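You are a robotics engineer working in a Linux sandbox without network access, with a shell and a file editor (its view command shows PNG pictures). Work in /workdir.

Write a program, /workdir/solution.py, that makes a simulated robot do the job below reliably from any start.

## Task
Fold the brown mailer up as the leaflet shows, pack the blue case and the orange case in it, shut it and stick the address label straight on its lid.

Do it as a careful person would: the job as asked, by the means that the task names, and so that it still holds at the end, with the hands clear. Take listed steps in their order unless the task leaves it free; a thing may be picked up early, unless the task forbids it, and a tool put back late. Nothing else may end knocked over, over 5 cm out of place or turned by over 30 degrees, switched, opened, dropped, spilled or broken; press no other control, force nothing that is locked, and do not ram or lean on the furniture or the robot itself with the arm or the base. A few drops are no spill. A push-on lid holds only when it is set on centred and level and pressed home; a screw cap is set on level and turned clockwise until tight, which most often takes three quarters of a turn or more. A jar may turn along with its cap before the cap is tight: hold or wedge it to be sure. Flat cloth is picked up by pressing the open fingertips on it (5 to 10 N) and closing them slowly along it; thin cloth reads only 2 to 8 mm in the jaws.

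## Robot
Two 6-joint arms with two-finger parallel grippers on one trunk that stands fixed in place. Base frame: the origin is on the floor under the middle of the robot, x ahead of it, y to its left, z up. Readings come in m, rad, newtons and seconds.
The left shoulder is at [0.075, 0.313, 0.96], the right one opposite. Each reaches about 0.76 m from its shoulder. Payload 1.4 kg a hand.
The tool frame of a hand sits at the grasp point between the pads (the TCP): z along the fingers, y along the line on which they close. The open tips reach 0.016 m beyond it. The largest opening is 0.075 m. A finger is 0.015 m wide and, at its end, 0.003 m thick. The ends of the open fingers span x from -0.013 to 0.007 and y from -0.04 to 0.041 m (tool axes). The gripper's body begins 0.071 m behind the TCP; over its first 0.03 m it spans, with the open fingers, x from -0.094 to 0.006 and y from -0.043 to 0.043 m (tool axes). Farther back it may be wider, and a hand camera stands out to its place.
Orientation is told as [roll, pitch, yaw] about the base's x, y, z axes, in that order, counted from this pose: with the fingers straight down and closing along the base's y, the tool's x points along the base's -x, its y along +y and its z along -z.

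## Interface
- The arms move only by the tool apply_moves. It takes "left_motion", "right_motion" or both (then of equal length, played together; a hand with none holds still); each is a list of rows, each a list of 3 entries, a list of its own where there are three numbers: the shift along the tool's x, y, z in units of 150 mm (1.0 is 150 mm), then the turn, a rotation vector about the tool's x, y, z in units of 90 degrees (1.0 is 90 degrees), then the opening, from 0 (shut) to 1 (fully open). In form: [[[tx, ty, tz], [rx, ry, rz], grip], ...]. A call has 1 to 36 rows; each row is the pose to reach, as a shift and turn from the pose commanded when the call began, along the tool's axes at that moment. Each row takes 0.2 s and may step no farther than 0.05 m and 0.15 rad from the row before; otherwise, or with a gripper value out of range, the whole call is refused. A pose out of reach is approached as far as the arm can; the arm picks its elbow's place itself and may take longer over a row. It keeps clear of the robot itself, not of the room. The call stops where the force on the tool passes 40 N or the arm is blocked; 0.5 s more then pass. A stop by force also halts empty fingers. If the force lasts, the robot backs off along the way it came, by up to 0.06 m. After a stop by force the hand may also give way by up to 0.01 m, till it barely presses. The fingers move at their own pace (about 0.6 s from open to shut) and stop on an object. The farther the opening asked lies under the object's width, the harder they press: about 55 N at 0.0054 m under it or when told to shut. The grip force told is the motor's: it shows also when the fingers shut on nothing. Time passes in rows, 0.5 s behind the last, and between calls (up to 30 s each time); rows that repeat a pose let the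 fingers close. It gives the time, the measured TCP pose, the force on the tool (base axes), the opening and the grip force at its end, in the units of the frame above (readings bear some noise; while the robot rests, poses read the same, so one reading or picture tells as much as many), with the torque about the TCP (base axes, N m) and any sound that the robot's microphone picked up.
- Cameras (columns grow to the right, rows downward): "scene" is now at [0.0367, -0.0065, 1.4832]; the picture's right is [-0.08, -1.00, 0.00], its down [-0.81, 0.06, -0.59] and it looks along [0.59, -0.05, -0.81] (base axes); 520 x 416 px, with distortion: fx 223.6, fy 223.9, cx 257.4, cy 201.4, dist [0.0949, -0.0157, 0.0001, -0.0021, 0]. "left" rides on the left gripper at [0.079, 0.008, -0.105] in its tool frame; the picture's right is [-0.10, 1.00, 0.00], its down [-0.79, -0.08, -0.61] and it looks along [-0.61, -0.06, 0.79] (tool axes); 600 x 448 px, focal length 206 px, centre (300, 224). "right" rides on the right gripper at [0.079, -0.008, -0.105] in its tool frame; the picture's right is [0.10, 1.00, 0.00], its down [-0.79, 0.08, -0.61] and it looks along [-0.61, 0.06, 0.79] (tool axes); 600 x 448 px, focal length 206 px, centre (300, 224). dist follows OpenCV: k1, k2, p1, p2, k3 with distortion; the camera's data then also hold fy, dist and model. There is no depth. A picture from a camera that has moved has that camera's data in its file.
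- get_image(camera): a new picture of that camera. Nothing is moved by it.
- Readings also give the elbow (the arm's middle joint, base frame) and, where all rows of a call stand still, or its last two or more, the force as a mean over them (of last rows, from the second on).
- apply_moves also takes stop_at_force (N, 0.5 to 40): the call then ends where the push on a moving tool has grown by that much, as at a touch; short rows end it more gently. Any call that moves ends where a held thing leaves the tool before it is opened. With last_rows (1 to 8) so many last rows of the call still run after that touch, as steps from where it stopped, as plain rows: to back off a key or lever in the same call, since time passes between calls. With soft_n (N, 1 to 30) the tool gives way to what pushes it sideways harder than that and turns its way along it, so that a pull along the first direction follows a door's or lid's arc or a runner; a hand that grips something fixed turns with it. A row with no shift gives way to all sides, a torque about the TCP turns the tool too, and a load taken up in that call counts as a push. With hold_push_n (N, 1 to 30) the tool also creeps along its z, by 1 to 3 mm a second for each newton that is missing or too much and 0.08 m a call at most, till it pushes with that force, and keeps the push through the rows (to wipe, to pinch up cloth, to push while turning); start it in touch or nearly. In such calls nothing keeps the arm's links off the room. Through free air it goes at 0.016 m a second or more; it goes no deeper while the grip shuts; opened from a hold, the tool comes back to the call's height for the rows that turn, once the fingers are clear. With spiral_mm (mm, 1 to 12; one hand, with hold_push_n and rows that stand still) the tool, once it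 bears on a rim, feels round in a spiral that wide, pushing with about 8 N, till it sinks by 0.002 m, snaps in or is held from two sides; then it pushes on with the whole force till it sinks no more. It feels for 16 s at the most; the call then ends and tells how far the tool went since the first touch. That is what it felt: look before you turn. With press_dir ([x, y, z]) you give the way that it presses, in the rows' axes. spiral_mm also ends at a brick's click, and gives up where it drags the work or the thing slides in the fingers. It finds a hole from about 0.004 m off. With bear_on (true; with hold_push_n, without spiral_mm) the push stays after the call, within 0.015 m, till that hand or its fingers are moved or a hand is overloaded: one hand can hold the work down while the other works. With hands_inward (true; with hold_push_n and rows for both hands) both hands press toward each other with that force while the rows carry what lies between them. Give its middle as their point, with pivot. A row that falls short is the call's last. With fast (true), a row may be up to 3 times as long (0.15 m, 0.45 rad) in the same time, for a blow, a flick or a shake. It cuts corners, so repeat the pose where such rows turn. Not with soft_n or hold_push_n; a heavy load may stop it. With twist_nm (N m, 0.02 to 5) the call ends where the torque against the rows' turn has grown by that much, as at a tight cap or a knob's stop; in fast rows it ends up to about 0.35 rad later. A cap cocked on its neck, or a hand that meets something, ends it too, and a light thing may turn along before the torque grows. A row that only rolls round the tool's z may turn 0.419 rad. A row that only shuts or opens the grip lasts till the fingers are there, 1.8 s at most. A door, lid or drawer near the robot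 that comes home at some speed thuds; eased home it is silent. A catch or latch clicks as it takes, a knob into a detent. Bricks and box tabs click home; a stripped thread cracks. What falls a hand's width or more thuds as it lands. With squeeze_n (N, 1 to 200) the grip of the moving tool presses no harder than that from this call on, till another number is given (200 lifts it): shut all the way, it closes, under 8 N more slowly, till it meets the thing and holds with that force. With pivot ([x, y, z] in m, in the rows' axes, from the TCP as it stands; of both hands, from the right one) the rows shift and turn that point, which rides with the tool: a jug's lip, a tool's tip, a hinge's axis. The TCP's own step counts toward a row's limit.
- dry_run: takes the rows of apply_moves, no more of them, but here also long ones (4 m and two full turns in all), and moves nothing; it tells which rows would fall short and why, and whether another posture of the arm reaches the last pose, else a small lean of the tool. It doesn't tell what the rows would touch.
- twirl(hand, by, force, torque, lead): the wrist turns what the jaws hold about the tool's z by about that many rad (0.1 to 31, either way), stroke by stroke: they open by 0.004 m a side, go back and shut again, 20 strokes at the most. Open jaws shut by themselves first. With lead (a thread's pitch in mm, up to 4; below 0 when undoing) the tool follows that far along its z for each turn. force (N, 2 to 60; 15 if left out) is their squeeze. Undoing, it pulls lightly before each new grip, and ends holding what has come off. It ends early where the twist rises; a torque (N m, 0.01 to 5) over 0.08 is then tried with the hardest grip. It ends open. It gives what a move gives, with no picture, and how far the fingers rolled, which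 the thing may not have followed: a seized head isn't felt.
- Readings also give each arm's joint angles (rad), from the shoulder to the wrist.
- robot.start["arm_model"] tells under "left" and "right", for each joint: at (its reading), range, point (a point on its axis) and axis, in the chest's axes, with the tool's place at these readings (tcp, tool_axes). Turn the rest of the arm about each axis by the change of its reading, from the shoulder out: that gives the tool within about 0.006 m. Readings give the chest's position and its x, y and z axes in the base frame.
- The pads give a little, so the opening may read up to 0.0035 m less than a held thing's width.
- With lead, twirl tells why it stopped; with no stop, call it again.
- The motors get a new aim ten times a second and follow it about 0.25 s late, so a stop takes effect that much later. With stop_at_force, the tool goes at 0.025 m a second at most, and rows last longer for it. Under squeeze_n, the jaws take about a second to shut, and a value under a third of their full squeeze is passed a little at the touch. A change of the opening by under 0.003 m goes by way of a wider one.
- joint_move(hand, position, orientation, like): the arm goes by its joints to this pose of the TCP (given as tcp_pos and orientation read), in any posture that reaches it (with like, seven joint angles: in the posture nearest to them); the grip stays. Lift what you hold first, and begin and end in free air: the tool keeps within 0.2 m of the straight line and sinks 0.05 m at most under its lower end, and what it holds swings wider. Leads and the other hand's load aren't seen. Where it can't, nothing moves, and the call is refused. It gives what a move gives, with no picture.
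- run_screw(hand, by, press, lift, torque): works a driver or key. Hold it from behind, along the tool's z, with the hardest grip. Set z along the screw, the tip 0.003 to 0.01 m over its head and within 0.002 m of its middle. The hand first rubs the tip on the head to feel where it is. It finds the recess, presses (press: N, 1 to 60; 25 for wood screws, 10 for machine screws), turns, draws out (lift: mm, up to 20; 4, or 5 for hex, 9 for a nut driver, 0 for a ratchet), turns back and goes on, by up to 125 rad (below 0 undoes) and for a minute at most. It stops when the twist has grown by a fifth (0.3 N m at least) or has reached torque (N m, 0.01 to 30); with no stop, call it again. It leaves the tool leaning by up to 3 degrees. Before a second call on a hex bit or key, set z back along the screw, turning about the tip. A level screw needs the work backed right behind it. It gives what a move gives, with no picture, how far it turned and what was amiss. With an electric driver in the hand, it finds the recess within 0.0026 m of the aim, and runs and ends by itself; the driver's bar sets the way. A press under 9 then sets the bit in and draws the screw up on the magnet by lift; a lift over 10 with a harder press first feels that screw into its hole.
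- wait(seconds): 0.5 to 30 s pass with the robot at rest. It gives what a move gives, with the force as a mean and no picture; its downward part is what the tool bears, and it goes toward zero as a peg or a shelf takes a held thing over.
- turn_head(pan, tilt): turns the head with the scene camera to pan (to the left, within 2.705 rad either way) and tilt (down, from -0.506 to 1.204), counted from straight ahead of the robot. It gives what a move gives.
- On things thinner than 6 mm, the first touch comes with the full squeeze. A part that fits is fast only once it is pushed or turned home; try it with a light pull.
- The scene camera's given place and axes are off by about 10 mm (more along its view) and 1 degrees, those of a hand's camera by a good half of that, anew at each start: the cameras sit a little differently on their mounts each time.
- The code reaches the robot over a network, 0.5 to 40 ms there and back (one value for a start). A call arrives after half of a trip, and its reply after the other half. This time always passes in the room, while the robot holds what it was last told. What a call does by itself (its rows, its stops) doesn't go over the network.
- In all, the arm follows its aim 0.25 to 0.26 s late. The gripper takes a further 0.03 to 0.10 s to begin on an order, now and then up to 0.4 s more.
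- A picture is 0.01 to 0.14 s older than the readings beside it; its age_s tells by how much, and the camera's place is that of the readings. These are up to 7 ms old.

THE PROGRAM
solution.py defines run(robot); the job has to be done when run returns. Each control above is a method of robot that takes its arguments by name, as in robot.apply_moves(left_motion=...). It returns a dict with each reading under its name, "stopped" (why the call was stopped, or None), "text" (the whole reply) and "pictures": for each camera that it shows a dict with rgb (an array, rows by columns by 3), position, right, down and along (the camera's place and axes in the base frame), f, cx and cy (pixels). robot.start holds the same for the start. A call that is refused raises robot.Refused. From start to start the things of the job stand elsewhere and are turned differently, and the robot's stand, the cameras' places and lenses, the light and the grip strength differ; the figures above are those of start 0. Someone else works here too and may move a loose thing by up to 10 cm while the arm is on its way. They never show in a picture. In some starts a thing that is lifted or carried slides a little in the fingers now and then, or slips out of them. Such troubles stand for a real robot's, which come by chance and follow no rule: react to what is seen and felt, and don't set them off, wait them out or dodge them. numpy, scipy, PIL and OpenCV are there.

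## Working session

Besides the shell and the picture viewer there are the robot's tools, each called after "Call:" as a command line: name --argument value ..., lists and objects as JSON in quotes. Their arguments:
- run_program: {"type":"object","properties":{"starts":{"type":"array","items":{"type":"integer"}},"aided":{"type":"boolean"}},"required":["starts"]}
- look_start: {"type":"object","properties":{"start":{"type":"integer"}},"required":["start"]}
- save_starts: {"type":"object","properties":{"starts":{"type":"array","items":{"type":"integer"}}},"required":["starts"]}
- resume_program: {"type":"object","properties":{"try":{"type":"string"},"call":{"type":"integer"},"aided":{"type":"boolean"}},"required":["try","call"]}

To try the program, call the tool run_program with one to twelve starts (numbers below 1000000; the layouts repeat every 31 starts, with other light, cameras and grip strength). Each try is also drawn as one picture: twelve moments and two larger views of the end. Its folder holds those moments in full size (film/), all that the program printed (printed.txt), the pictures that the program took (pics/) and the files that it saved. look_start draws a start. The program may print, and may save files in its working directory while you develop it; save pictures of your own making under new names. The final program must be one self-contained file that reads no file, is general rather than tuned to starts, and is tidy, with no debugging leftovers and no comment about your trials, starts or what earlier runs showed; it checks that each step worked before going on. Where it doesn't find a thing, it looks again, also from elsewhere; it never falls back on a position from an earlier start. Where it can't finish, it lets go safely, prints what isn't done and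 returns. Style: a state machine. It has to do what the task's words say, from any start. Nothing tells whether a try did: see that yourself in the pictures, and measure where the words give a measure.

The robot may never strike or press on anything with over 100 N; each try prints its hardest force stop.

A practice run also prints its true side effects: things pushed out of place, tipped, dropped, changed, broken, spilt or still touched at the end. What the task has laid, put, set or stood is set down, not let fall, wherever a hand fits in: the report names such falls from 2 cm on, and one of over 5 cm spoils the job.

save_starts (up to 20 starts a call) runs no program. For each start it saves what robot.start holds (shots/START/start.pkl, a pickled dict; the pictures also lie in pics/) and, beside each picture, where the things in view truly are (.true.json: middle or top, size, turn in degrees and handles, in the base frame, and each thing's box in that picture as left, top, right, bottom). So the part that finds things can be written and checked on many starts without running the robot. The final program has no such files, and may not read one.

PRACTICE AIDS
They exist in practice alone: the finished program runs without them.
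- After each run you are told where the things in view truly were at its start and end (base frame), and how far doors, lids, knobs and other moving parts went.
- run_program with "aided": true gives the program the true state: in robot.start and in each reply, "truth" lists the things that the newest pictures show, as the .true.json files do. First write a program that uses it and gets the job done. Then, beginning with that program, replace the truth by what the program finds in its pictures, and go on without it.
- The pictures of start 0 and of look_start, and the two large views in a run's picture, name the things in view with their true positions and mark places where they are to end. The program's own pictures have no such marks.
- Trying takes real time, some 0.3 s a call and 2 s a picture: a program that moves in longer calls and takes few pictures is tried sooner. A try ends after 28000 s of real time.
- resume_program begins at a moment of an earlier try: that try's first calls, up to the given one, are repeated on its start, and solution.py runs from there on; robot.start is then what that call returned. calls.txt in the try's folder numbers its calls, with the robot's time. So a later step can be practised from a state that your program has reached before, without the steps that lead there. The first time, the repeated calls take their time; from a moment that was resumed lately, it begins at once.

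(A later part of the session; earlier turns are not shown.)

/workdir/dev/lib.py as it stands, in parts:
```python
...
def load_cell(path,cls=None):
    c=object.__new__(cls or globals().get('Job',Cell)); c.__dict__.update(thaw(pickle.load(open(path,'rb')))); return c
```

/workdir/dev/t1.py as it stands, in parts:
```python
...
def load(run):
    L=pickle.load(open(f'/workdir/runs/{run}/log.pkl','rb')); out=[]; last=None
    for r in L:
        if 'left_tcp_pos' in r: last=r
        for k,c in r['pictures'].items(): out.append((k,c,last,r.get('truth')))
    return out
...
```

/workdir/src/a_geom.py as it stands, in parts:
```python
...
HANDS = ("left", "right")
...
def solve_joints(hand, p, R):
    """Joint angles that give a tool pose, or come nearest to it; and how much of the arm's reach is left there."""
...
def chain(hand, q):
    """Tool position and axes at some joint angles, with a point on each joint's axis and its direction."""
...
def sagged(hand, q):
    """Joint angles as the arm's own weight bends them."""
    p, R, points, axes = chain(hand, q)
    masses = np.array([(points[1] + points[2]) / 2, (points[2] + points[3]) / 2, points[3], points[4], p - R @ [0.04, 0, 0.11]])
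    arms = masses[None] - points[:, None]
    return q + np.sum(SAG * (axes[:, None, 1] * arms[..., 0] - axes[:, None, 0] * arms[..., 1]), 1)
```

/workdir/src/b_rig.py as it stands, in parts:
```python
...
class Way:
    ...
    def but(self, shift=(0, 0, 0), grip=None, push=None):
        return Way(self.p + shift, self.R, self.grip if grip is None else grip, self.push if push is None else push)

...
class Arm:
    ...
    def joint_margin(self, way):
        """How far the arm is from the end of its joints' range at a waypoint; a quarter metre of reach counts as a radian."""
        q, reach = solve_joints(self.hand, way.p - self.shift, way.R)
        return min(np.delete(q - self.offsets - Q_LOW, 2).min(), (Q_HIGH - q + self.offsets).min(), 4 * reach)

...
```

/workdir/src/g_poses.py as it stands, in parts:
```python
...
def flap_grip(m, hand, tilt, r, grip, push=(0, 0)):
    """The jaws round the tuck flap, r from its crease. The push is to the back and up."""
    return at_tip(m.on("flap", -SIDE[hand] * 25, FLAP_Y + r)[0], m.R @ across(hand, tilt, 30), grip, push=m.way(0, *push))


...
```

Call:
run_program --starts '[4]' --aided true

```text
start 4: the program ran to its end; ended at 17 s after 12 calls; force stops 0; side effects: none; picture: runs/099_start4/film.png
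truly, at the start (base frame, m): brown mailer middle [0.353, 0.104, 0.741], turned -111.0 degrees; blue case middle [0.313, 0.351, 0.748], turned -69.0 degrees; brown mailer inside top [0.356, 0.102, 0.743], turned -111.0 degrees; orange case middle [0.542, 0.278, 0.748], turned -74.0 degrees; address label middle [0.406, -0.263, 0.815], turned -56.0 degrees; brown mailer right inner wall middle [0.291, -0.057, 0.741], turned to -0.0 degrees (shut 90.0, open 0.0); brown mailer right wall top middle [0.302, -0.029, 0.741], turned to -0.0 degrees (shut 90.0, open 0.0); brown mailer right outer wall middle [0.313, 0.0, 0.741], turned to -0.0 degrees (shut 90.0, open 0.0); brown mailer right front ear middle [0.246, 0.036, 0.741], turned to -0.0 degrees (shut 90.0, open 0.0); brown mailer left inner wall middle [0.414, 0.264, 0.741], turned to -0.0 degrees (shut 90.0, open 0.0); brown mailer left wall top middle [0.403, 0.236, 0.741], turned to -0.0 degrees (shut 90.0, open 0.0); brown mailer right back ear middle [0.387, -0.018, 0.741], turned to 0.0 degrees (shut 90.0, open 0.0); brown mailer left front ear middle [0.318, 0.225, 0.741], turned to -0.0 degrees (shut 90.0, open 0.0); brown mailer left outer wall middle [0.392, 0.207, 0.741], turned to -0.0 degrees (shut 90.0, open 0.0); brown mailer front wall middle [0.281, 0.131, 0.741], turned to 0.0 degrees (shut 90.0, open 0.0); brown mailer back wall middle [0.425, 0.076, 0.741], turned to -0.0 degrees (shut 90.0, open 0.0)
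truly, at the end (base frame, m): brown mailer middle [0.353, 0.104, 0.741], turned -111.0 degrees; blue case middle [0.313, 0.351, 0.748], turned -69.0 degrees; brown mailer inside top [0.356, 0.102, 0.743], turned -111.0 degrees; orange case middle [0.542, 0.278, 0.748], turned -74.0 degrees; address label middle [0.406, -0.263, 0.815], turned -56.0 degrees; brown mailer left lid wing middle [0.528, 0.134, 0.741], turned to 0.0 degrees (shut 90.0, open 0.0); brown mailer left back ear middle [0.459, 0.171, 0.741], turned to 0.0 degrees (shut 90.0, open 0.0); brown mailer lid middle [0.495, 0.049, 0.741], turned to -0.0 degrees (shut 90.0, open 0.0); brown mailer tuck flap middle [0.562, 0.023, 0.741], turned to -0.0 degrees (shut 90.0, open 0.0); brown mailer back wall middle [0.425, 0.076, 0.741], turned to -0.0 degrees (shut 90.0, open 0.0); brown mailer left outer wall middle [0.392, 0.207, 0.741], turned to -0.0 degrees (shut 90.0, open 0.0); brown mailer left wall top middle [0.403, 0.236, 0.741], turned to -0.0 degrees (shut 90.0, open 0.0); brown mailer left inner wall middle [0.414, 0.264, 0.741], turned to -0.0 degrees (shut 90.0, open 0.0); mailer leaflet middle [0.799, 0.129, 0.873], turned -91.0 degrees; brown mailer right lid wing middle [0.462, -0.037, 0.741], turned to 0.0 degrees (shut 90.0, open 0.0); brown mailer left front ear middle [0.318, 0.225, 0.741], turned to -0.0 degrees (shut 90.0, open 0.0)
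truly, parts that move: brown mailer right inner wall turns from 90 (shut) to 0 (open) degrees: -0 at the start, -0 to -0 on the way, -0 at the end; brown mailer right wall top turns from 90 (shut) to 0 (open) degrees: -0 at the start, -0 to -0 on the way, -0 at the end; brown mailer right outer wall turns from 90 (shut) to 0 (open) degrees: -0 at the start, -0 to -0 on the way, -0 at the end; brown mailer right front ear turns from 90 (shut) to 0 (open) degrees: -0 at the start, -0 to -0 on the way, -0 at the end; brown mailer left inner wall turns from 90 (shut) to 0 (open) degrees: -0 at the start, -0 to -0 on the way, -0 at the end; brown mailer left wall top turns from 90 (shut) to 0 (open) degrees: -0 at the start, -0 to -0 on the way, -0 at the end; brown mailer right back ear turns from 90 (shut) to 0 (open) degrees: 0 at the start, 0 to 0 on the way, 0 at the end; brown mailer left front ear turns from 90 (shut) to 0 (open) degrees: -0 at the start, -0 to -0 on the way, -0 at the end
```

```bash
cd /workdir; ./l 4; cat runs/099*/printed.txt | tail -5
```

```text
/workdir/runs/099_start4
   8 [0.05 0.5  1.3  1.1  1.11 1.07] [0.049 0.499 0.    1.285 1.117 1.117 1.066] [0.041 1.85  3.122] None
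   9 [0.05 0.5  1.3  1.3  1.11 1.07] [0.047 0.501 0.    1.286 1.309 1.114 1.068] [1.263 1.387 2.444] None
  10 [0.05 0.5  1.3  1.4  1.11 1.07] [0.049 0.501 0.    1.29  1.4   1.114 1.068] [2.59 0.96 1.46] None
  11 [0.05 0.5  1.3  1.46 1.11 1.07] [0.049 0.503 0.    1.295 1.431 1.112 1.068] [ 6.86  -0.049 -0.892] None
  11 [0.05 0.5  1.3  1.52 1.11 1.07] [0.047 0.501 0.    1.295 1.435 1.112 1.07 ] [18.768  0.35  -3.871] None
  14 [0.06 1.05 0.67 1.1  1.11 1.07] [0.058 1.037 0.    0.691 1.087 1.11  1.07 ] [0.088 1.415 1.746] None
  15 [0.06 1.05 0.67 1.3  1.11 1.07] [0.056 1.042 0.    0.691 1.286 1.11  1.07 ] [ 0.026  1.856 -1.838] None
  16 [0.06 1.05 0.67 1.4  1.11 1.07] [0.059 1.044 0.    0.693 1.3   1.11  1.072] [16.558 -0.183 -3.672] None
  16 [0.06 1.05 0.67 1.46 1.11 1.07] [0.059 1.042 0.    0.682 1.295 1.11  1.068] [32.17  -1.123 -1.343] None
  17 [0.06 1.05 0.67 1.52 1.11 1.07] [0.059 1.044 0.    0.677 1.3   1.112 1.072] [44.478 -2.056 -2.852] None
```

View /workdir/runs/099_start4/film.png

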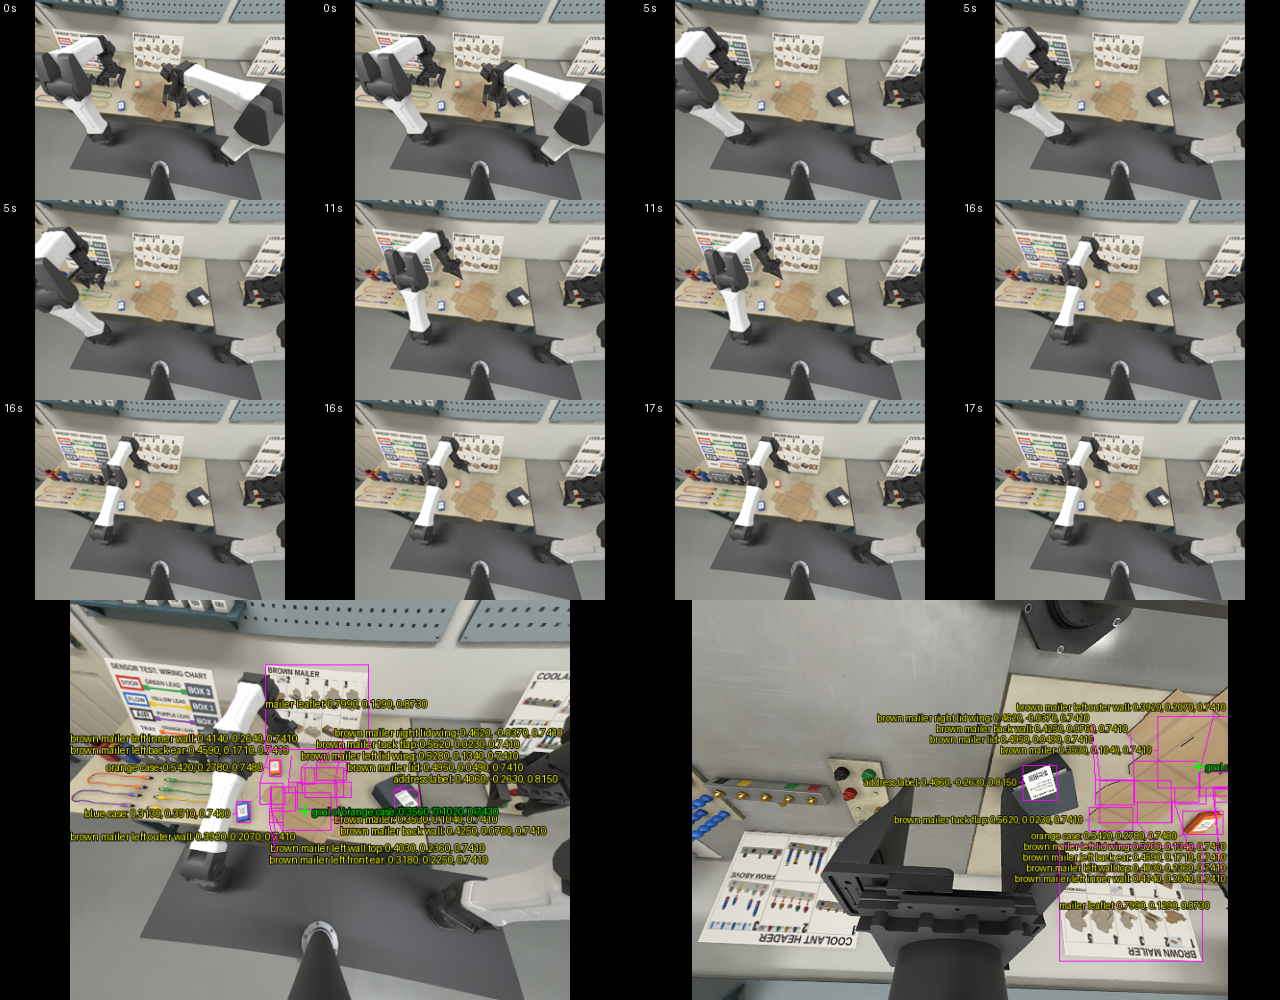

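```bash
cd /workdir; cat > /tmp/a.py <<'E'
exec(open('dev/lib.py').read())
np.set_printoptions(precision=3)
c=load_cell('runs/097_start4/at_left_ears.pkl'); a=c['left']
for q in ([0.047,0.501,1.295,1.435,1.112,1.07],[0.059,1.044,0.677,1.3,1.112,1.072],[0.058,1.037,0.691,1.087,1.11,1.07],[0.056,1.042,0.691,1.286,1.11,1.07]):
    p,R=chain('left',sagged('left',np.array(q))+a.offsets)[:2]
    print(q,solve_joints('left',p+a.shift,R))
s=pickle.load(open('shots/4/start.pkl','rb')); print([(j['range']) for j in (s['arm_model']['left']['joints'] if 'joints' in s['arm_model']['left'] else s['arm_model']['left'])])
E
python /tmp/a.py; for s in 0 1 2 3 5 6 7 8 9 10 11; do ./l $s | grep -E "solved" | cut -c6-; done
```

```text
[0.047, 0.501, 1.295, 1.435, 1.112, 1.07] (array([0.048, 0.611, 1.148, 1.584, 1.139, 1.068]), np.float64(0.049443487053344504))
[0.059, 1.044, 0.677, 1.3, 1.112, 1.072] (array([0.06 , 1.186, 0.45 , 1.506, 1.139, 1.07 ]), np.float64(-0.012725282416907402))
[0.058, 1.037, 0.691, 1.087, 1.11, 1.07] (array([0.059, 1.187, 0.45 , 1.302, 1.136, 1.068]), np.float64(-0.011897905092109085))
[0.056, 1.042, 0.691, 1.286, 1.11, 1.07] (array([0.057, 1.191, 0.45 , 1.5  , 1.137, 1.068]), np.float64(-0.011978737175236787))
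solved rms 1.02 (([-0.2, -1.7,  0.7,  1.1,  1.2, -2.4]), ([ 8.6, -4.2, -1.4])) (([-0.1, -1.8,  0.6, -1.3,  0. , -0.7]), ([-1.3,  3.4, -1.3]))
solved rms 1.04 (([-0.2, -1.7,  0.9,  1. ,  1.2, -2.3]), ([ 8.4, -4.1, -0.6])) (([-0. , -1.8,  0.6, -1.3,  0. , -0.7]), ([-1.3,  4.1, -1.3]))
solved rms 1.16 (([-0. , -1.8,  1. , -0.1,  2.1, -4.7]), ([ 1.3, -3.4, -0. ])) (([-0.4, -1.4,  0.8,  1.4, -2.4, -0.9]), ([10.8,  3.5, -1.3]))
solved rms 0.94 (([-0.2, -1.7,  0.4, -0.2, -2.3, -1.9]), ([ 3.4,  0.5, -0.8])) (([-0.2, -2. ,  1.2,  1. ,  1.3,  5. ]), ([ 7.2, -0.5, -0.9]))
solved rms 0.93 (([ 0.1, -1.5,  0.5,  1.7,  1.8, -1.4]), ([ 8.6, -1.6, -1.9])) (([ 0.1, -1.8,  0.8, -2.6, -1. , -0.4]), ([-3.9,  2. ,  0.5]))
solved rms 1.01 (([ 0.2, -1.5,  0.5,  1.7,  1.8, -1.4]), ([ 8.6, -1.7, -1.9])) (([ 0.1, -1.7,  0.8, -2.7, -1. , -0.4]), ([-4. ,  1.7,  1.1]))
solved rms 1.10 (([-0. , -1.7,  0.6,  1.5,  0.7,  1.4]), ([10. , -1.7, -3.1])) (([ 0.1, -2.1,  0.7, -0.6,  1.2,  1. ]), ([ 1. ,  1.7, -2.6]))
solved rms 1.29 (([-0.3, -1.8,  1.1,  0.5, -1.8, -0.5]), ([9. , 0.5, 0.8])) (([ 0.2, -2.3,  1.2, -0.9,  2. ,  4.6]), ([-2.1, -0.1, -2.1]))
solved rms 0.95 (([-0.1, -1.7,  0.8, -1.8, -0.2,  1.2]), ([-0.9, -2.2,  0.3])) (([-0. , -1.5,  0.6, -3.3,  1.1,  0.6]), ([-8. ,  2.1,  1.7]))
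solved rms 1.34 (([-0.5, -1.8,  0.6, -0. , -0.6, -3.9]), ([ 4.3, -2.6, -0.6])) (([-0.4, -1.9,  0.9, -0.7, -0.5, -0. ]), ([ 1.3,  2.8, -1.4]))
solved rms 1.01 (([-0.2, -2. ,  1.4, -4.1, -1.4,  0.5]), ([-8. , -0.2,  2.1])) (([ 0. , -2.1,  1.2,  0.3,  1.7,  2.6]), ([ 3.5,  0.4, -1.5]))
solved rms 1.07 (([ 0.1, -1.9,  0.5,  1.5,  1.1, -1.1]), ([ 6.6, -3. , -3.8])) (([-0.2, -2.3,  1.4,  2.1, -0.2, -3.3]), ([13.7,  3. , -4. ]))
solved rms 1.07 (([ 0.1, -1.9,  0.5,  1.5,  1.1, -1.1]), ([ 6.5, -3. , -3.8])) (([-0.2, -2.3,  1.4,  2.1, -0.2, -3.3]), ([13.5,  3. , -4. ]))
solved rms 1.07 (([ 0.1, -1.9,  0.5,  1.5,  1.1, -1.1]), ([ 6.5, -3. , -3.8])) (([-0.2, -2.3,  1.4,  2.1, -0.2, -3.3]), ([13.5,  3. , -4. ]))
solved rms 1.25 (([-0.5, -1.8,  0.8,  4.3, -1.3, -1.6]), ([20.7, -0.2, -3.9])) (([-0.1, -1.9,  0.8, -2.1, -0.5, -1.6]), ([-5.2,  0.2, -0.2]))
solved rms 1.23 (([-0.5, -1.9,  0.8,  4.3, -1.3, -1.6]), ([20.8, -0.3, -4.4])) (([-0.1, -1.9,  0.8, -2.1, -0.5, -1.6]), ([-5.3,  0.3, -0.2]))Traceback (most recent call last):
  File "/tmp/a.py", line 7, in <module>
    s=pickle.load(open('shots/4/start.pkl','rb')); print([(j['range']) for j in (s['arm_model']['left']['joints'] if 'joints' in s['arm_model']['left'] else s['arm_model']['left'])])
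                                                           ~^^^^^^^^^
TypeError: string indices must be integers, not 'str'
```

```bash
cd /workdir; echo == 0; ./l 0 | awk '/STATE fold_wings/,/FAIL/' | cut -c1-150 | grep -v follow | head -30;  echo == 6; ./l 6 | awk '/STATE fold_wings/,/FAIL/' | cut -c1-150 | grep -v follow | tail -32; ./l 6 | grep "station clos"
```

```text
== 0
 561 STATE fold_wings #292 at <x 486 y 109 yaw -78 front 82 back 84 lid -2> back 83 front 82 lbe 89 lfe 86 li 97 lo 89 lt 82 rbe 89 rfe 89 ri 100 ro 9
 561   fit n384/0.87 m 3 -2 -0 0d back 83(83) lid -1(-0) flap 1(-0) lw 1(1) rw 1(1)
 566   .hold_flap l(-29 70 162) lag(-4 1 -3) g60.3  | m 3 -2 -0 0d
 568   .shut l(-28 65 163) lag(-3 1 0) g2.2 flap 16 lid 10 | m 4 16 1 0d
 569   .hold_flap l(-28 64 161) lag(-3 0 -2) g2.3  | m 4 16 -0 0d
 569   fit n352/0.85 m 4 -1 -0 0d back 85(83) lid 6(10) flap 20(16)
 569 axes right right wing room 10 off 15
 576   .overbend r(96 44 115) lag(-7 1 4) g0.1 rw 27 | m 4 -1 -0 -1d
 582   .overbend l(-26 43 160) lag(-1 -4 -2) g2.3  | m 3 1 1 0d
 585   .overbend  | m 3 1 -0 0d
 586   .overbend l(-29 46 161) lag(-4 -0 -1) g2.3  | m 3 1 -0 0d
 588   .overbend r(111 15 124) lag(-2 -2 -3) g0.1 rw 100 | m 3 1 -0 0d
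 594   .ease l(-28 47 163) lag(-4 0 0) g2.3  | m 3 1 1 0d
 595   .let_go l(-28 51 164) lag(-3 4 2) g59.8 flap 5 lid 1 | m 3 1 -0 0d
 596   .let_go l(-61 28 219) lag(-2 1 -0) g59.8  | m 3 1 -0 0d
 599   fit n399/0.87 m 4 -1 -0 -0d back 83(84) lid 1(1) flap 6(5) lw 2(1) rw 99(100)
 606   .hold_flap r(30 50 156) lag(5 -14 -10) g60.6  | m 4 -1 -0 -0d
 606 FAIL Trouble("a pose is out of the right arm's reach") [('fold_wings', 2040), ('hold_flap', 2025), ('shut', 1524), ('run', 910), ('run_both', 913
== 6
 597   .let_go r(26 59 162) lag(2 1 -0) g59.9 flap 8 lid 1 | m -3 4 -0 -0d
 598   .let_go r(61 38 216) lag(2 1 -3) g59.9  | m -3 4 -0 -0d
 603   fit n390/0.82 m -4 1 -0 0d back 84(83) lid 0(1) flap 8(8) lw 101(100) rw 91(90)
 608   .hold_flap l(-26 62 160) lag(-1 -1 -5) g60.0  | m -4 1 -0 0d
 610   .shut l(-25 60 158) lag(-0 -2 -5) g25.2  | m -4 1 -0 0d
 610   .hold_flap l(-26 56 153) lag(-1 -6 -9) g1.9 flap 18 lid 7 | m -5 3 -0 -1d
 610   fit n389/0.86 m -3 1 -0 0d back 86(83) lid -0(7) flap 26(18)
 610 axes right right wing room 10 off 167
 617   .overbend r(95 32 105) lag(-8 -14 -8) g0.2  | m -3 1 -0 0d
 623   .overbend l(-24 50 153) lag(1 -10 -9) g2.2  | m -3 2 -0 1d
 626   .overbend  | m -3 2 -0 1d
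 627   .overbend l(-26 53 153) lag(-2 -6 -9) g2.1  | m -3 2 -0 1d
 629   .overbend r(115 20 124) lag(1 -1 -5) g0.2 rw 101 | m -3 2 -0 1d
 634   .ease l(-26 54 155) lag(-1 -5 -8) g2.2  | m -3 2 1 1d
 635   .let_go l(-24 60 163) lag(1 1 1) g59.6 flap 8 lid 1 | m -3 2 -0 1d
 636   .let_go l(-59 36 216) lag(0 -2 -3) g59.6  | m -3 2 -0 1d
 640   fit n419/0.86 m -3 1 -0 1d back 83(83) lid 0(1) flap 11(8) lw 101(100) rw 95(101)
 640 STATE bend_flap #355 at <x 487 y 93 yaw -82 front 82 back 83 lid 0 flap 11> back 83 flap 8 front 82 lbe 89 lfe 89 li 97 lo 89 lt 82 lw 100 rbe 89
 646   .hold_flap r(26 65 160) lag(1 -1 -5) g59.7  | m -3 1 -0 1d
 648   .shut r(30 50 142) lag(5 -14 -21) g2.6 flap 5 lid 18 | m -2 13 1 1d
 649   .hold_flap r(30 48 140) lag(5 -17 -22) g2.6  | m -2 13 1 1d
 650   .bend_flap r(27 60 134) lag(2 -19 -23) g2.6 lid 30 | m -7 42 -0 1d
 652   .bend_flap r(25 73 116) lag(0 -18 -32) g2.4 lid 51 | m -10 82 -0 2d
 653   .bend_flap r(24 78 96) lag(-1 -18 -45) g2.4 lid 67 | m -12 101 -0 3d
 654   .bend_flap r(24 81 81) lag(-1 -17 -56) g2.4 lid 79 | m -12 111 1 3d
 656   .bend_flap r(29 60 145) lag(4 -3 -13) g2.4 back 85 lid 36 | m -6 99 18 1d t20
 656   .ease r(29 60 144) lag(4 -3 -13) g2.4  | m -6 99 18 1d t20
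 658   .let_go r(26 62 152) lag(1 -1 -6) g59.6 lid 39 | m -5 97 -0 -0d
 659   .let_go r(61 14 188) lag(1 1 -4) g59.6  | m -5 97 -0 -0d
 664   fit n327/0.56 m -4 1 -0 1d back 83(85) lid -0(39) flap 55(7)
 664 STATE tuck_lid #369 at <x 583 y 108 yaw -83 front 82 back 83 lid -0 flap 55> back 85 flap 7 front 82 lbe 89 lfe 89 li 97 lo 89 lt 82 lw 100 lid 3
 664 FAIL Trouble("a pose is out of the left arm's reach") [('tuck_lid', 2069), ('go', 919), ('route', 541)] back 85 flap 7 front 82 lbe 89 lfe 89 li 
 102 station closing <x 470 y 85 yaw -78> room 25
 470 station closing <x 470 y 85 yaw -78> room 25
```

```bash
cd /workdir; echo == 3; ./l 3 | awk '/STATE left_side/,/FAIL/' | cut -c1-150 | head -30;  echo == 7; ./l 7 | awk '/STATE pinch_side/,/FAIL/' | cut -c1-190 | tail -22; echo == 11;  ./l 11 | awk '/STATE slide_blank/,/FAIL/' | cut -c1-250 | tail -14; echo == 2; ./l 2 | tail -12
```

```text
== 3
 365 STATE left_side #179 at <x 434 y -75 yaw -79 front 92 back 69 lid -2> back 69 front 92 lbe 88 lfe 86 cpu 43
 371   .ease r(44 -49 21) lag(-2 -1 3) g2.1  | m 4 -2 1 -0d t1
 372   .under_side r(46 -48 60) lag(-0 0 2) g2.1 front 68 lo 4 | m 6 -4 21 -0d t24
 373   .under_side l(-181 -18 13) lag(0 2 -0) g0.2  | m 6 -4 21 -0d t24
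 375   .under_side l(-171 -10 46) lag(3 -2 1) g0.2 r(47 -48 18) lag(2 1 -0) g2.1 front 91 li 7 lo 21 lt 8 | m 6 2 -0 -1d
 375   fit n204/0.84 m 5 -1 -0 -1d back 71(70) lo 21(21) li 5(7)
 378   .stand_side l(-83 -8 102) lag(4 -0 0) g0.2 lfe 89 lo 86 | m 5 -1 -0 -1d
 381   .left_side l(-206 -11 75) lag(-2 -3 -1) g0.2 lfe 86 li 1 lo 41 lt 1 | m 5 -1 -0 -1d
 381 axes left left wing room 12 off 44
 390   .nudge_back l(-87 47 92) lag(1 -1 -1) g0.2 lw 3 | m 5 -1 1 -1d
 392   .nudge_back l(-139 85 82) lag(-1 -2 -2) g0.2 back 83 | m 5 -1 -0 -1d
 398   .left_side l(-170 -7 51) lag(-1 1 -2) g0.2  | m 5 -1 -0 -1d
 401   .stand_side l(-82 -7 101) lag(5 1 -0) g0.2 lfe 89 lo 89 | m 5 -1 -0 -1d
 402   .roll_side l(-65 -8 97) lag(0 0 1) g0.2 li 12 lt 15 | m 5 -1 -0 -1d
 403   .roll_side l(-64 -9 81) lag(7 -1 2) g44.9 lt 50 | m 5 -1 -0 -1d
 404   .roll_side l(-64 -7 66) lag(9 1 -2) g59.8 lt 71 | m 5 -1 -0 -1d
 405   .roll_side l(-63 -8 54) lag(9 -0 -5) g58.8 lt 88 | m 5 -1 -0 -1d
 406   .roll_side l(-63 -9 44) lag(8 -1 -4) g52.6 li 22 lt 91 | m 5 -1 -0 -1d
 407   .roll_side l(-63 -9 35) lag(5 -1 -3) g40.2 lbe 92 li 35 | m 5 -1 -0 -1d
 408   .roll_side l(-69 -7 26) lag(3 1 2) g31.6 li 51 lt 94 | m 5 -1 -0 -1d
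 409   .roll_side l(-72 -6 20) lag(2 2 5) g25.5 back 85 li 63 | m 5 -1 -0 -1d
 411   .seat_side l(-76 -5 20) lag(4 -5 3) g16.5 li 92 lt 76 | m 5 -1 -0 -1d
 411 grip 15.900
 411   side shut 90.4 76.1 92.2 end 4.4
 411 FAIL Trouble("the left side didn't roll over") [('left_side', 1964), ('seat_side', 1939)] back 84 front 91 lbe 90 lfe 90 li 92 lo 90 lt 76
== 7
 186   .touch_end l(-174 -24 4) lag(4 0 -1) g41.5  | m -1 -1 -0 0d
 186   side touch [  2.9 -23.7   0.3] 0.0 -0.1 0.1 end -0.0
 187   .scoop_side l(-174 -23 10) lag(1 1 0) g41.7  | m -1 -1 -0 0d
 188   .scoop_side l(-172 -24 26) lag(1 0 1) g41.4 li 4 lo 6 lt 5 | m -1 -1 -0 0d
 188   side up 6.4 5.0 4.5 end 22.0
 189   .scoop_side l(-188 -27 12) lag(-1 -3 -1) g41.2 li 1 lo 0 lt 1 | m -1 -1 -0 0d
 189   side off 0.5 1.0 1.1 end 3.1
 190   .touch_end l(-189 -26 5) lag(-1 -2 -2) g40.9  | m -1 -1 -0 0d
 192   .touch_end l(-174 -23 6) lag(4 1 -1) g41.4  | m -1 -1 -0 0d
 192   side touch [  3.4 -22.9   0.6] 0.2 1.0 1.1 end 2.5
 193   .scoop_side l(-173 -23 13) lag(1 1 1) g41.4 lo 3 | m -1 -1 -0 0d
 196   .scoop_side l(-155 -24 65) lag(3 0 -1) g41.4 li 11 lo 22 lt 12 | m -1 -1 -0 0d
 196   side up 22.0 12.1 10.9 end 62.0
 197   .scoop_side l(-187 -26 27) lag(-3 -2 -2) g41.2 li 1 lo 6 lt 1 | m -1 -1 -0 0d
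 197   side off 6.4 1.0 1.1 end 14.9
 199   .scoop_side l(-178 -26 7) lag(4 -2 -1) g27.3  | m -1 -1 -0 0d
 199   side in 4.7 0.4 0.6 end 10.4
 202   .scoop_side l(-175 -25 28) lag(-6 -1 -4) g22.8 lo 10 | m -1 -1 -0 0d
 202   side under 9.6 2.9 2.4 end 24.3
 203    >> stopped in row 2 (right hand): the force on the tool passed its limit at 40 N (the readings are from after the stop); the commanded pose is now the measured one
 203   .scoop_side l(-180 -25 23) lag(0 0 3) g4.8 li 4 lt 4 | m 1 -0 1 0d
 203 FAIL Trouble('a move was stopped: stopped in row 2 (right hand): the force on the tool passed its limit at 40 N (the readings are from after the stop); the [('pinch_side', 1800), ('scoo
== 11
 163 STATE slide_blank #74 at <x 413 yaw 37 y 58>  cpu 32
 163   fit n256/0.89 m 1 -1 -0 0d
 163 slide path <x 421 yaw 1 y 43> <x 429 yaw -34 y 43> <x 445 yaw -70 y 55> room 20
 172   fit n176/0.89 m 1 -1 -0 0d
 174   .slide_stro l(48 177 3) lag(-2 2 -0) g0.1 r(-59 -74 4) lag(-4 1 1) g0.1  | m 1 -1 -0 0d
 177   .slide_stro l(148 90 3) lag(8 -6 0) g0.1 r(-91 -39 5) lag(-0 7 2) g0.1  | m -1 -13 1 -30d
 179   .slide_stro l(141 96 42) lag(1 -0 2) g0.1 r(-92 -43 40) lag(-1 3 0) g0.1  | m -1 -13 1 -30d
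 179   fit n139/0.83 m -1 2 1 -1d
 179 slide path <x 429 yaw -31 y 43> <x 445 yaw -70 y 55> room 20
 183   fit n186/0.80 m -0 0 1 -0d
 185   .slide_stro l(37 223 2) lag(-3 1 -1) g0.1 r(97 -77 1) lag(-3 -2 -2) g0.1  | m -0 0 1 -0d
 189    >> stopped in row 15 (left hand): the force on the tool passed its limit at 40 N (the readings are from after the stop); the commanded pose is now the measured one
 189   .slide_stro l(181 144 2) lag(5 -1 -1) g0.1 r(41 -121 5) lag(1 5 2) g0.1  | m -3 -9 1 -30d
 189 FAIL Trouble('a move was stopped: stopped in row 15 (left hand): the force on the tool passed its limit at 40 N (the readings are from after the stop); the [('slide_blank', 1754), ('slide_stroke', 1698), ('run_both'
== 2
 108 station creasing <x 385 y 153 yaw -150> room 25
 108 station left <x 402 y -75 yaw -85> room 18
 108 station right <x 440 y 145 yaw -85> room 25
 108 station closing <x 485 y 85 yaw -78> room 17
 108 STATE clear_cases #55 at <x 381 yaw 253 y 57>  cpu 35
 108   fit n274/0.96 m -2 1 -0 1d
 108 case blue filled 0.45 <x 429 y 279 yaw 76> n47/0.81 sd 0.8 0.7 1.6
 108 case orange filled 0.26 <x 240 y 154 yaw 59> n33/0.57 sd 0.7 0.9 1.5
 108 slide path <x 385 yaw 269 y -20> room 20
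 108 parking orange <x 558 y 325 yaw -90> room 25
 108 pull orange <x 240 y 154 yaw 59> <x 260 y 211 yaw 29> room -15
 108 FAIL Trouble('the orange case is out of reach') [('clear_cases', 1743), ('move_case', 1661), ('take_case', 1649), ('pull_case', 1632)] 
```

```bash
cd /workdir; cat > /tmp/a.py <<'E'
exec(open('dev/lib.py').read())
np.set_printoptions(precision=3)
def J(c,h,w):
    a=c[h]; q,r=solve_joints(h,w.p-a.shift,w.R); q2,r2=solve_joints(h,w.p,w.R)
    print(h,q-a.offsets,'%.3f'%r,'| true',q2[1:4],'%.3f'%r2,'m %.2f'%a.joint_margin(w))
for s,st in ((6,'bend_flap'),(5,'bend_flap'),(0,'fold_wings')):
    c=load_cell('runs/097_start%d/at_%s.pkl'%(s,st)); m=c.mailer; print(s,m.state['x'],m['y'],m['yaw'])
    for h in HANDS:
        J(c,h,flap_grip(m.but(flap=10),h,25,14,.8)); J(c,h,flap_grip(m.but(lid=-1,flap=28),h,20,12,0))
    for lid, tilt in ((-8, 35), (-18, 55), (-22, 72), (-24, 85)):
        J(c,'right',flap_grip(m.but(back=81,lid=lid, flap=tilt + 9 - lid), "right", tilt, 12, 0, (0.5, -5)))
E
python /tmp/a.py; ./l 5 | awk '/STATE bend_flap/,/DONE/' | cut -c1-150; cat dev/best.py dev/st.py
```

```text
6 0.4872915924704043 0.09321417743727392 -81.9283801400863
left [ 0.325  0.476  1.629  0.428  1.313 -1.128] 0.120 | true [0.476 1.599 0.458] 0.112 m 0.48
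left [ 0.311  0.533  1.519  0.557  1.273 -1.118] 0.102 | true [0.534 1.485 0.589] 0.094 m 0.41
right [ 0.628  1.017  0.721  0.82   1.265 -1.191] 0.013 | true [0.963 0.778 0.782] 0.016 m 0.05
right [ 0.617  1.16   0.428  1.043  1.224 -1.178] -0.004 | true [1.122 0.45  1.023] -0.002 m -0.02
right [ 0.641  0.897  1.061  0.456  1.337 -1.236] 0.042 | true [0.85  1.104 0.425] 0.045 m 0.17
right [ 0.672  0.821  1.492 -0.187  1.467 -1.353] 0.098 | true [ 0.779  1.527 -0.214] 0.100 m 0.39
right [ 0.693  0.905  1.675 -0.704  1.546 -1.487] 0.128 | true [ 0.866  1.707 -0.731] 0.130 m 0.51
right [ 0.699  1.051  1.691 -1.062  1.573 -1.604] 0.131 | true [ 1.013  1.721 -1.088] 0.132 m 0.46
5 0.4916121701586361 0.08555291868123448 -80.60110357183227
left [ 0.333  0.48   1.615  0.42   1.29  -1.131] 0.116 | true [0.491 1.577 0.455] 0.108 m 0.46
left [ 0.321  0.528  1.518  0.543  1.249 -1.118] 0.100 | true [0.541 1.476 0.579] 0.093 m 0.40
right [ 0.612  0.993  0.765  0.811  1.255 -1.163] 0.016 | true [0.969 0.765 0.799] 0.015 m 0.06
right [ 0.603  1.151  0.439  1.054  1.219 -1.15 ] -0.000 | true [1.121 0.45  1.036] -0.001 m -0.00
right [ 0.624  0.879  1.095  0.449  1.322 -1.204] 0.045 | true [0.853 1.098 0.436] 0.044 m 0.18
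right [ 0.652  0.803  1.526 -0.199  1.443 -1.313] 0.102 | true [ 0.777  1.529 -0.213] 0.101 m 0.41
right [ 0.672  0.888  1.711 -0.721  1.516 -1.436] 0.132 | true [ 0.863  1.712 -0.733] 0.131 m 0.53
right [ 0.678  1.035  1.727 -1.081  1.541 -1.545] 0.135 | true [ 1.011  1.726 -1.091] 0.133 m 0.46
0 0.4856781932796642 0.10917043306143068 -78.03022474548256
left [ 0.281  0.438  1.683  0.401  1.276 -1.074] 0.128 | true [0.442 1.651 0.43 ] 0.120 m 0.51
left [ 0.271  0.479  1.596  0.519  1.236 -1.06 ] 0.114 | true [0.484 1.562 0.55 ] 0.106 m 0.46
right [ 0.645  1.133  0.498  0.95   1.267 -1.146] 0.002 | true [1.115 0.485 0.935] 0.001 m 0.01
right [ 0.638  1.158  0.44   1.057  1.232 -1.132] -0.013 | true [1.129 0.45  1.03 ] -0.014 m -0.05
right [ 0.658  0.941  0.982  0.511  1.333 -1.184] 0.033 | true [0.917 0.982 0.489] 0.032 m 0.13
right [ 0.685  0.844  1.45  -0.154  1.45  -1.29 ] 0.090 | true [ 0.82   1.45  -0.176] 0.089 m 0.36
right [ 0.704  0.921  1.641 -0.676  1.52  -1.411] 0.120 | true [ 0.897  1.641 -0.696] 0.119 m 0.48
right [ 0.709  1.063  1.659 -1.031  1.545 -1.516] 0.123 | true [ 1.039  1.658 -1.05 ] 0.121 m 0.49
 658 STATE bend_flap #362 at <x 492 y 86 yaw -81 front 82 back 84 lid -1 flap 11> back 83 flap 9 front 82 lbe 89 lfe 89 li 97 lo 89 lt 82 lw 94 rbe 89
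 665   .hold_flap r(25 64 164) lag(0 -1 -2) g59.6  | m -1 -2 -0 -0d
 667   .shut r(27 58 155) lag(2 -4 -7) g2.3 flap 19 lid 7 | m -0 0 -0 1d
 668   .hold_flap r(28 57 155) lag(3 -5 -8) g2.3  | m -0 0 -0 1d
 670   .bend_flap r(26 72 152) lag(1 -7 -5) g2.3 flap 42 lid -1 | m -0 1 1 1d t1
 671   .bend_flap r(26 90 146) lag(1 -2 -2) g2.3 flap 71 | m -0 1 8 1d t8
 672   .bend_flap r(27 98 142) lag(2 2 1) g2.3 flap 93 | m -0 2 10 1d t11
 673   .bend_flap r(26 98 141) lag(1 0 4) g2.3 flap 107 | m -0 2 10 1d t11
 675   .bend_flap r(26 62 155) lag(1 -1 -2) g2.3 flap 60 lid 2 | m -0 0 -0 1d
 676   .ease r(26 62 155) lag(1 -1 -2) g2.3  | m -0 0 -0 1d
 677   .let_go r(25 62 157) lag(0 -1 0) g59.7 flap 53 | m -0 0 -0 1d
 678   .let_go r(58 13 193) lag(-2 -1 0) g59.7  | m -0 0 -0 1d
 682   fit n486/0.87 m -0 -1 -0 0d back 84(82) lid 0(1) flap 48(53)
 682 STATE tuck_lid #376 at <x 493 y 86 yaw -80 front 82 back 84 lid 0 flap 48> back 82 flap 53 front 82 lbe 89 lfe 89 li 97 lo 89 lt 82 lw 94 rbe 89 
 687   .tuck_lid l(-11 85 183) lag(1 -0 -3) g74.9  | m -0 -1 -0 0d
 688   .tuck_lid l(-13 67 172) lag(-1 1 -3) g74.9 flap 66 lid 7 | m -0 -1 -0 0d
 690   .tuck_lid l(-14 51 148) lag(-2 0 -3) g67.3 flap 94 lid 12 | m -0 -1 -0 0d
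 690   .tuck_lid l(-13 46 142) lag(-1 2 2) g49.2 flap 107 | m -0 -1 -0 0d
 691   .tuck_lid l(-13 44 141) lag(-1 3 9) g27.5 flap 114 lid 7 | m -0 -1 -0 0d
 692   .tuck_lid l(-13 44 141) lag(-1 6 14) g24.3 flap 117 | m -0 -1 -0 0d
 693   .tuck_lid l(-13 25 136) lag(-1 9 17) g24.4 lid 20 | m -0 -1 -0 0d
 694   .tuck_lid l(-11 -1 117) lag(1 -6 8) g24.3 lid 43 | m -0 -1 -0 -1d
 696   .tuck_lid l(-12 -12 99) lag(0 -4 2) g29.5 flap 114 lid 57 | m 0 1 -0 -1d
 697   .tuck_lid l(-11 -22 86) lag(1 -6 2) g37.2 flap 96 lid 68 | m -1 1 -0 -1d
 698   .tuck_lid l(-11 -25 81) lag(1 -2 3) g37.2 flap 91 lid 73 | m -1 1 -0 -1d
 699   .tuck_lid l(-12 -25 65) lag(0 -1 -2) g44.9 flap 86 lid 84 | m -1 1 -0 -1d
 705   .tuck_lid r(48 -22 68) lag(3 -6 -6) g0.0 lid 91 | m -1 1 -0 -1d
 707   .tuck_lid l(-32 -37 126) lag(0 2 -0) g68.0  | m -5 -10 -0 4d
 712   .tuck_lid r(50 -20 56) lag(5 -1 -2) g0.0 flap 78 lid 100 | m -5 -10 -0 4d
 714   .tuck_lid r(49 -26 56) lag(4 1 -2) g0.0 back 84 | m -5 -12 -0 3d
 715   .ease r(48 -24 59) lag(3 3 1) g0.0  | m -5 -12 -0 3d
 716   .lift_off r(48 -25 107) lag(3 2 -1) g0.0 flap 82 lid 95 | m -5 -12 -0 3d
 720   fit n372/0.86 m -1 -1 -0 1d back 85(84) lid 90(95)
 720 STATE take_label #399 at <x 482 y 88 yaw -78 front 88 back 85 lid 90 flap 90> back 84 flap 82 front 82 lbe 89 lfe 89 li 97 lo 89 lt 82 lw 94 lid 
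 720 label filled 0.36 0.87 <x 502 y -319 z 75 yaw -69> n46/0.79 sd 0.9 0.7 1.9
 720 label hold (-20, 1) 35 room 20
 727 label <x 502 y -319 z 75 yaw -69> <x 504 y -317 z 75 yaw -70> n45/1.00 sd 1.3 0.8 1.7
 727 belief-truth  brow 1 -1 -0.6 addr 2 -1 1.2
 728   .take_label r(407 -92 75) lag(1 -1 -1) g37.6  | m -1 -1 -0 1d
 729   .shut r(406 -89 83) lag(1 0 0) g23.0  | m -1 -1 -0 1d
 733   .take_label r(403 -78 150) lag(-0 0 0) g0.3  | m -1 -1 -0 1d
 733 STATE stick_label #407 at <x 482 y 88 yaw -78 front 88 back 85 lid 90 flap 90> back 84 flap 82 front 82 lbe 89 lfe 89 li 97 lo 89 lt 82 lw 94 lid
 733   fit n367/0.88 m -1 -1 -0 0d
 739   .stick_labe r(17 -10 86) lag(-1 -1 -1) g0.3  | m -1 -1 -0 0d
 742   .stick_labe r(18 -14 65) lag(0 0 3) g0.3  | m -1 -0 -0 0d
 748   .stick_labe l(16 28 56) lag(-2 -2 -2) g0.0  | m -1 -0 -0 0d
 749   .stick_labe r(18 -12 70) lag(0 2 3) g12.5  | m -1 -1 -0 0d
 752   .stick_labe r(18 -50 78) lag(0 0 -2) g12.6 lid 98 | m -1 -1 -0 0d
 758   .go r(456 -287 242) lag(-1 2 -2) g75.2 flap 79 | m -1 -1 -0 0d
 760   .stick_labe l(17 -1 57) lag(-1 23 -1) g0.0 back 91 flap 88 lid 91 | m -0 -3 -0 0d
 761   .ease l(20 -21 60) lag(2 3 2) g0.0  | m -0 -3 -0 0d
 762   .lift_off l(19 -25 108) lag(1 -1 -0) g0.0  | m -0 -3 -0 0d
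 766 DONE back 91 flap 88 front 82 lbe 89 lfe 89 li 97 lo 90 lt 82 lw 94 lid 91 rbe 89 rfe 90 ri 98 ro 90 rt 81 rw 100
# best.py station x0 x1 y0 y1 yaw0 yaw1: rooms over all layouts for a grid of places
exec(open('/workdir/dev/st.py').read().split("if __name__")[0])
C=dict(cells()); note=lambda *a:None; name=sys.argv[1]; x0,x1,y0,y1,w0,w1=map(float,sys.argv[2:8])
opts=[Mailer(x=x,y=y,yaw=yaw) for x in np.arange(x0,x1,.02) for y in np.arange(y0,y1,.04) for yaw in np.arange(w0,w1+1,10)]
c=C[0]; good=[]
for m in opts:
    S=list(c.scenes(name,m)); jm=min(c[h].joint_margin(w) for _,W in S for h,w in W.items())
    if jm<0.06: continue
    g=min(Space(c[h],{}).gap(w,('table','joints')) for _,W in S for h,w in W.items())
    if g>0.005: good.append((m,jm,g))
print(name,len(good),list(C)); rows=[]
for m,jm,g in good[::max(1,len(good)//150)]:
    r=[min(C[s].scene_gaps(C[s].scenes(name,m),CASES)) for s in C]; rows.append((np.mean(np.minimum(r,.022)),m,jm,g,r))
rows.sort(key=lambda r:-r[0])
for a,m,jm,g,r in rows[:3]: print('  ',show(m),'J%.2f g%.0f'%(jm,g*1e3),np.int32(np.array(r)*1e3))
A=np.array([r[4] for r in rows]); print('   best each',np.int32(A.max(0)*1e3))
for k,s in enumerate(C):
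    if A[:,k].max()<0.018 or A[0,k]<0: print('   ',s,show(rows[A[:,k].argmax()][1]),why(C[s],name,rows[A[:,k].argmax()][1]))
exec(open('/workdir/dev/lib.py').read())
def cells(pattern='/workdir/runs/*/at_clear_cases.pkl'):
    best={}
    for f in sorted(glob.glob(pattern)):
        r,s=f.split('/')[-2].split('_start')
        if int(r)>=78: best[int(s)%31]=f
    for s,f in sorted(best.items()):
        c=load_cell(f); c.bench.levels=[(h,c.bench.signed_distance(d<=0)) for h,d in c.bench.levels]
        if not getattr(c,'label_hold',None): c.label_hold=(0,1)
        yield s,c
def why(c,name,m):
    o=[]; things=c.obstacles(CASES)
    for k,(mm,ways) in enumerate(c.scenes(name,m)):
        for h,w in ways.items():
            o.append((0.012+0.15*c[h].joint_margin(w) if c[h].joint_margin(w)>0 else c[h].joint_margin(w),h[0]+'J%d'%k))
            o+=[(g,h[0]+n[:3]+str(k)) for n,g in Space(c[h],things).gaps(w).items() if n not in('table','joints')]
        o+=[(t.distance(rim_points(mm,.04)).min(),'m'+n[:3]+str(k)) for n,t in things.items()]
    o.sort(); seen=[]; 
    return ' '.join('%s %.0f'%(n,g*1e3) for g,n in o if g<0.015 and not (n[:-1] in seen or seen.append(n[:-1])))
if __name__=='__main__':
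    note=lambda *a:None
    for s,c in cells():
        for name in sys.argv[1:]:
            c.choose_station(name,but=CASES); m=c.stations[name]; print(s,name,show(m),why(c,name,m),end=' | ')
        print()
```

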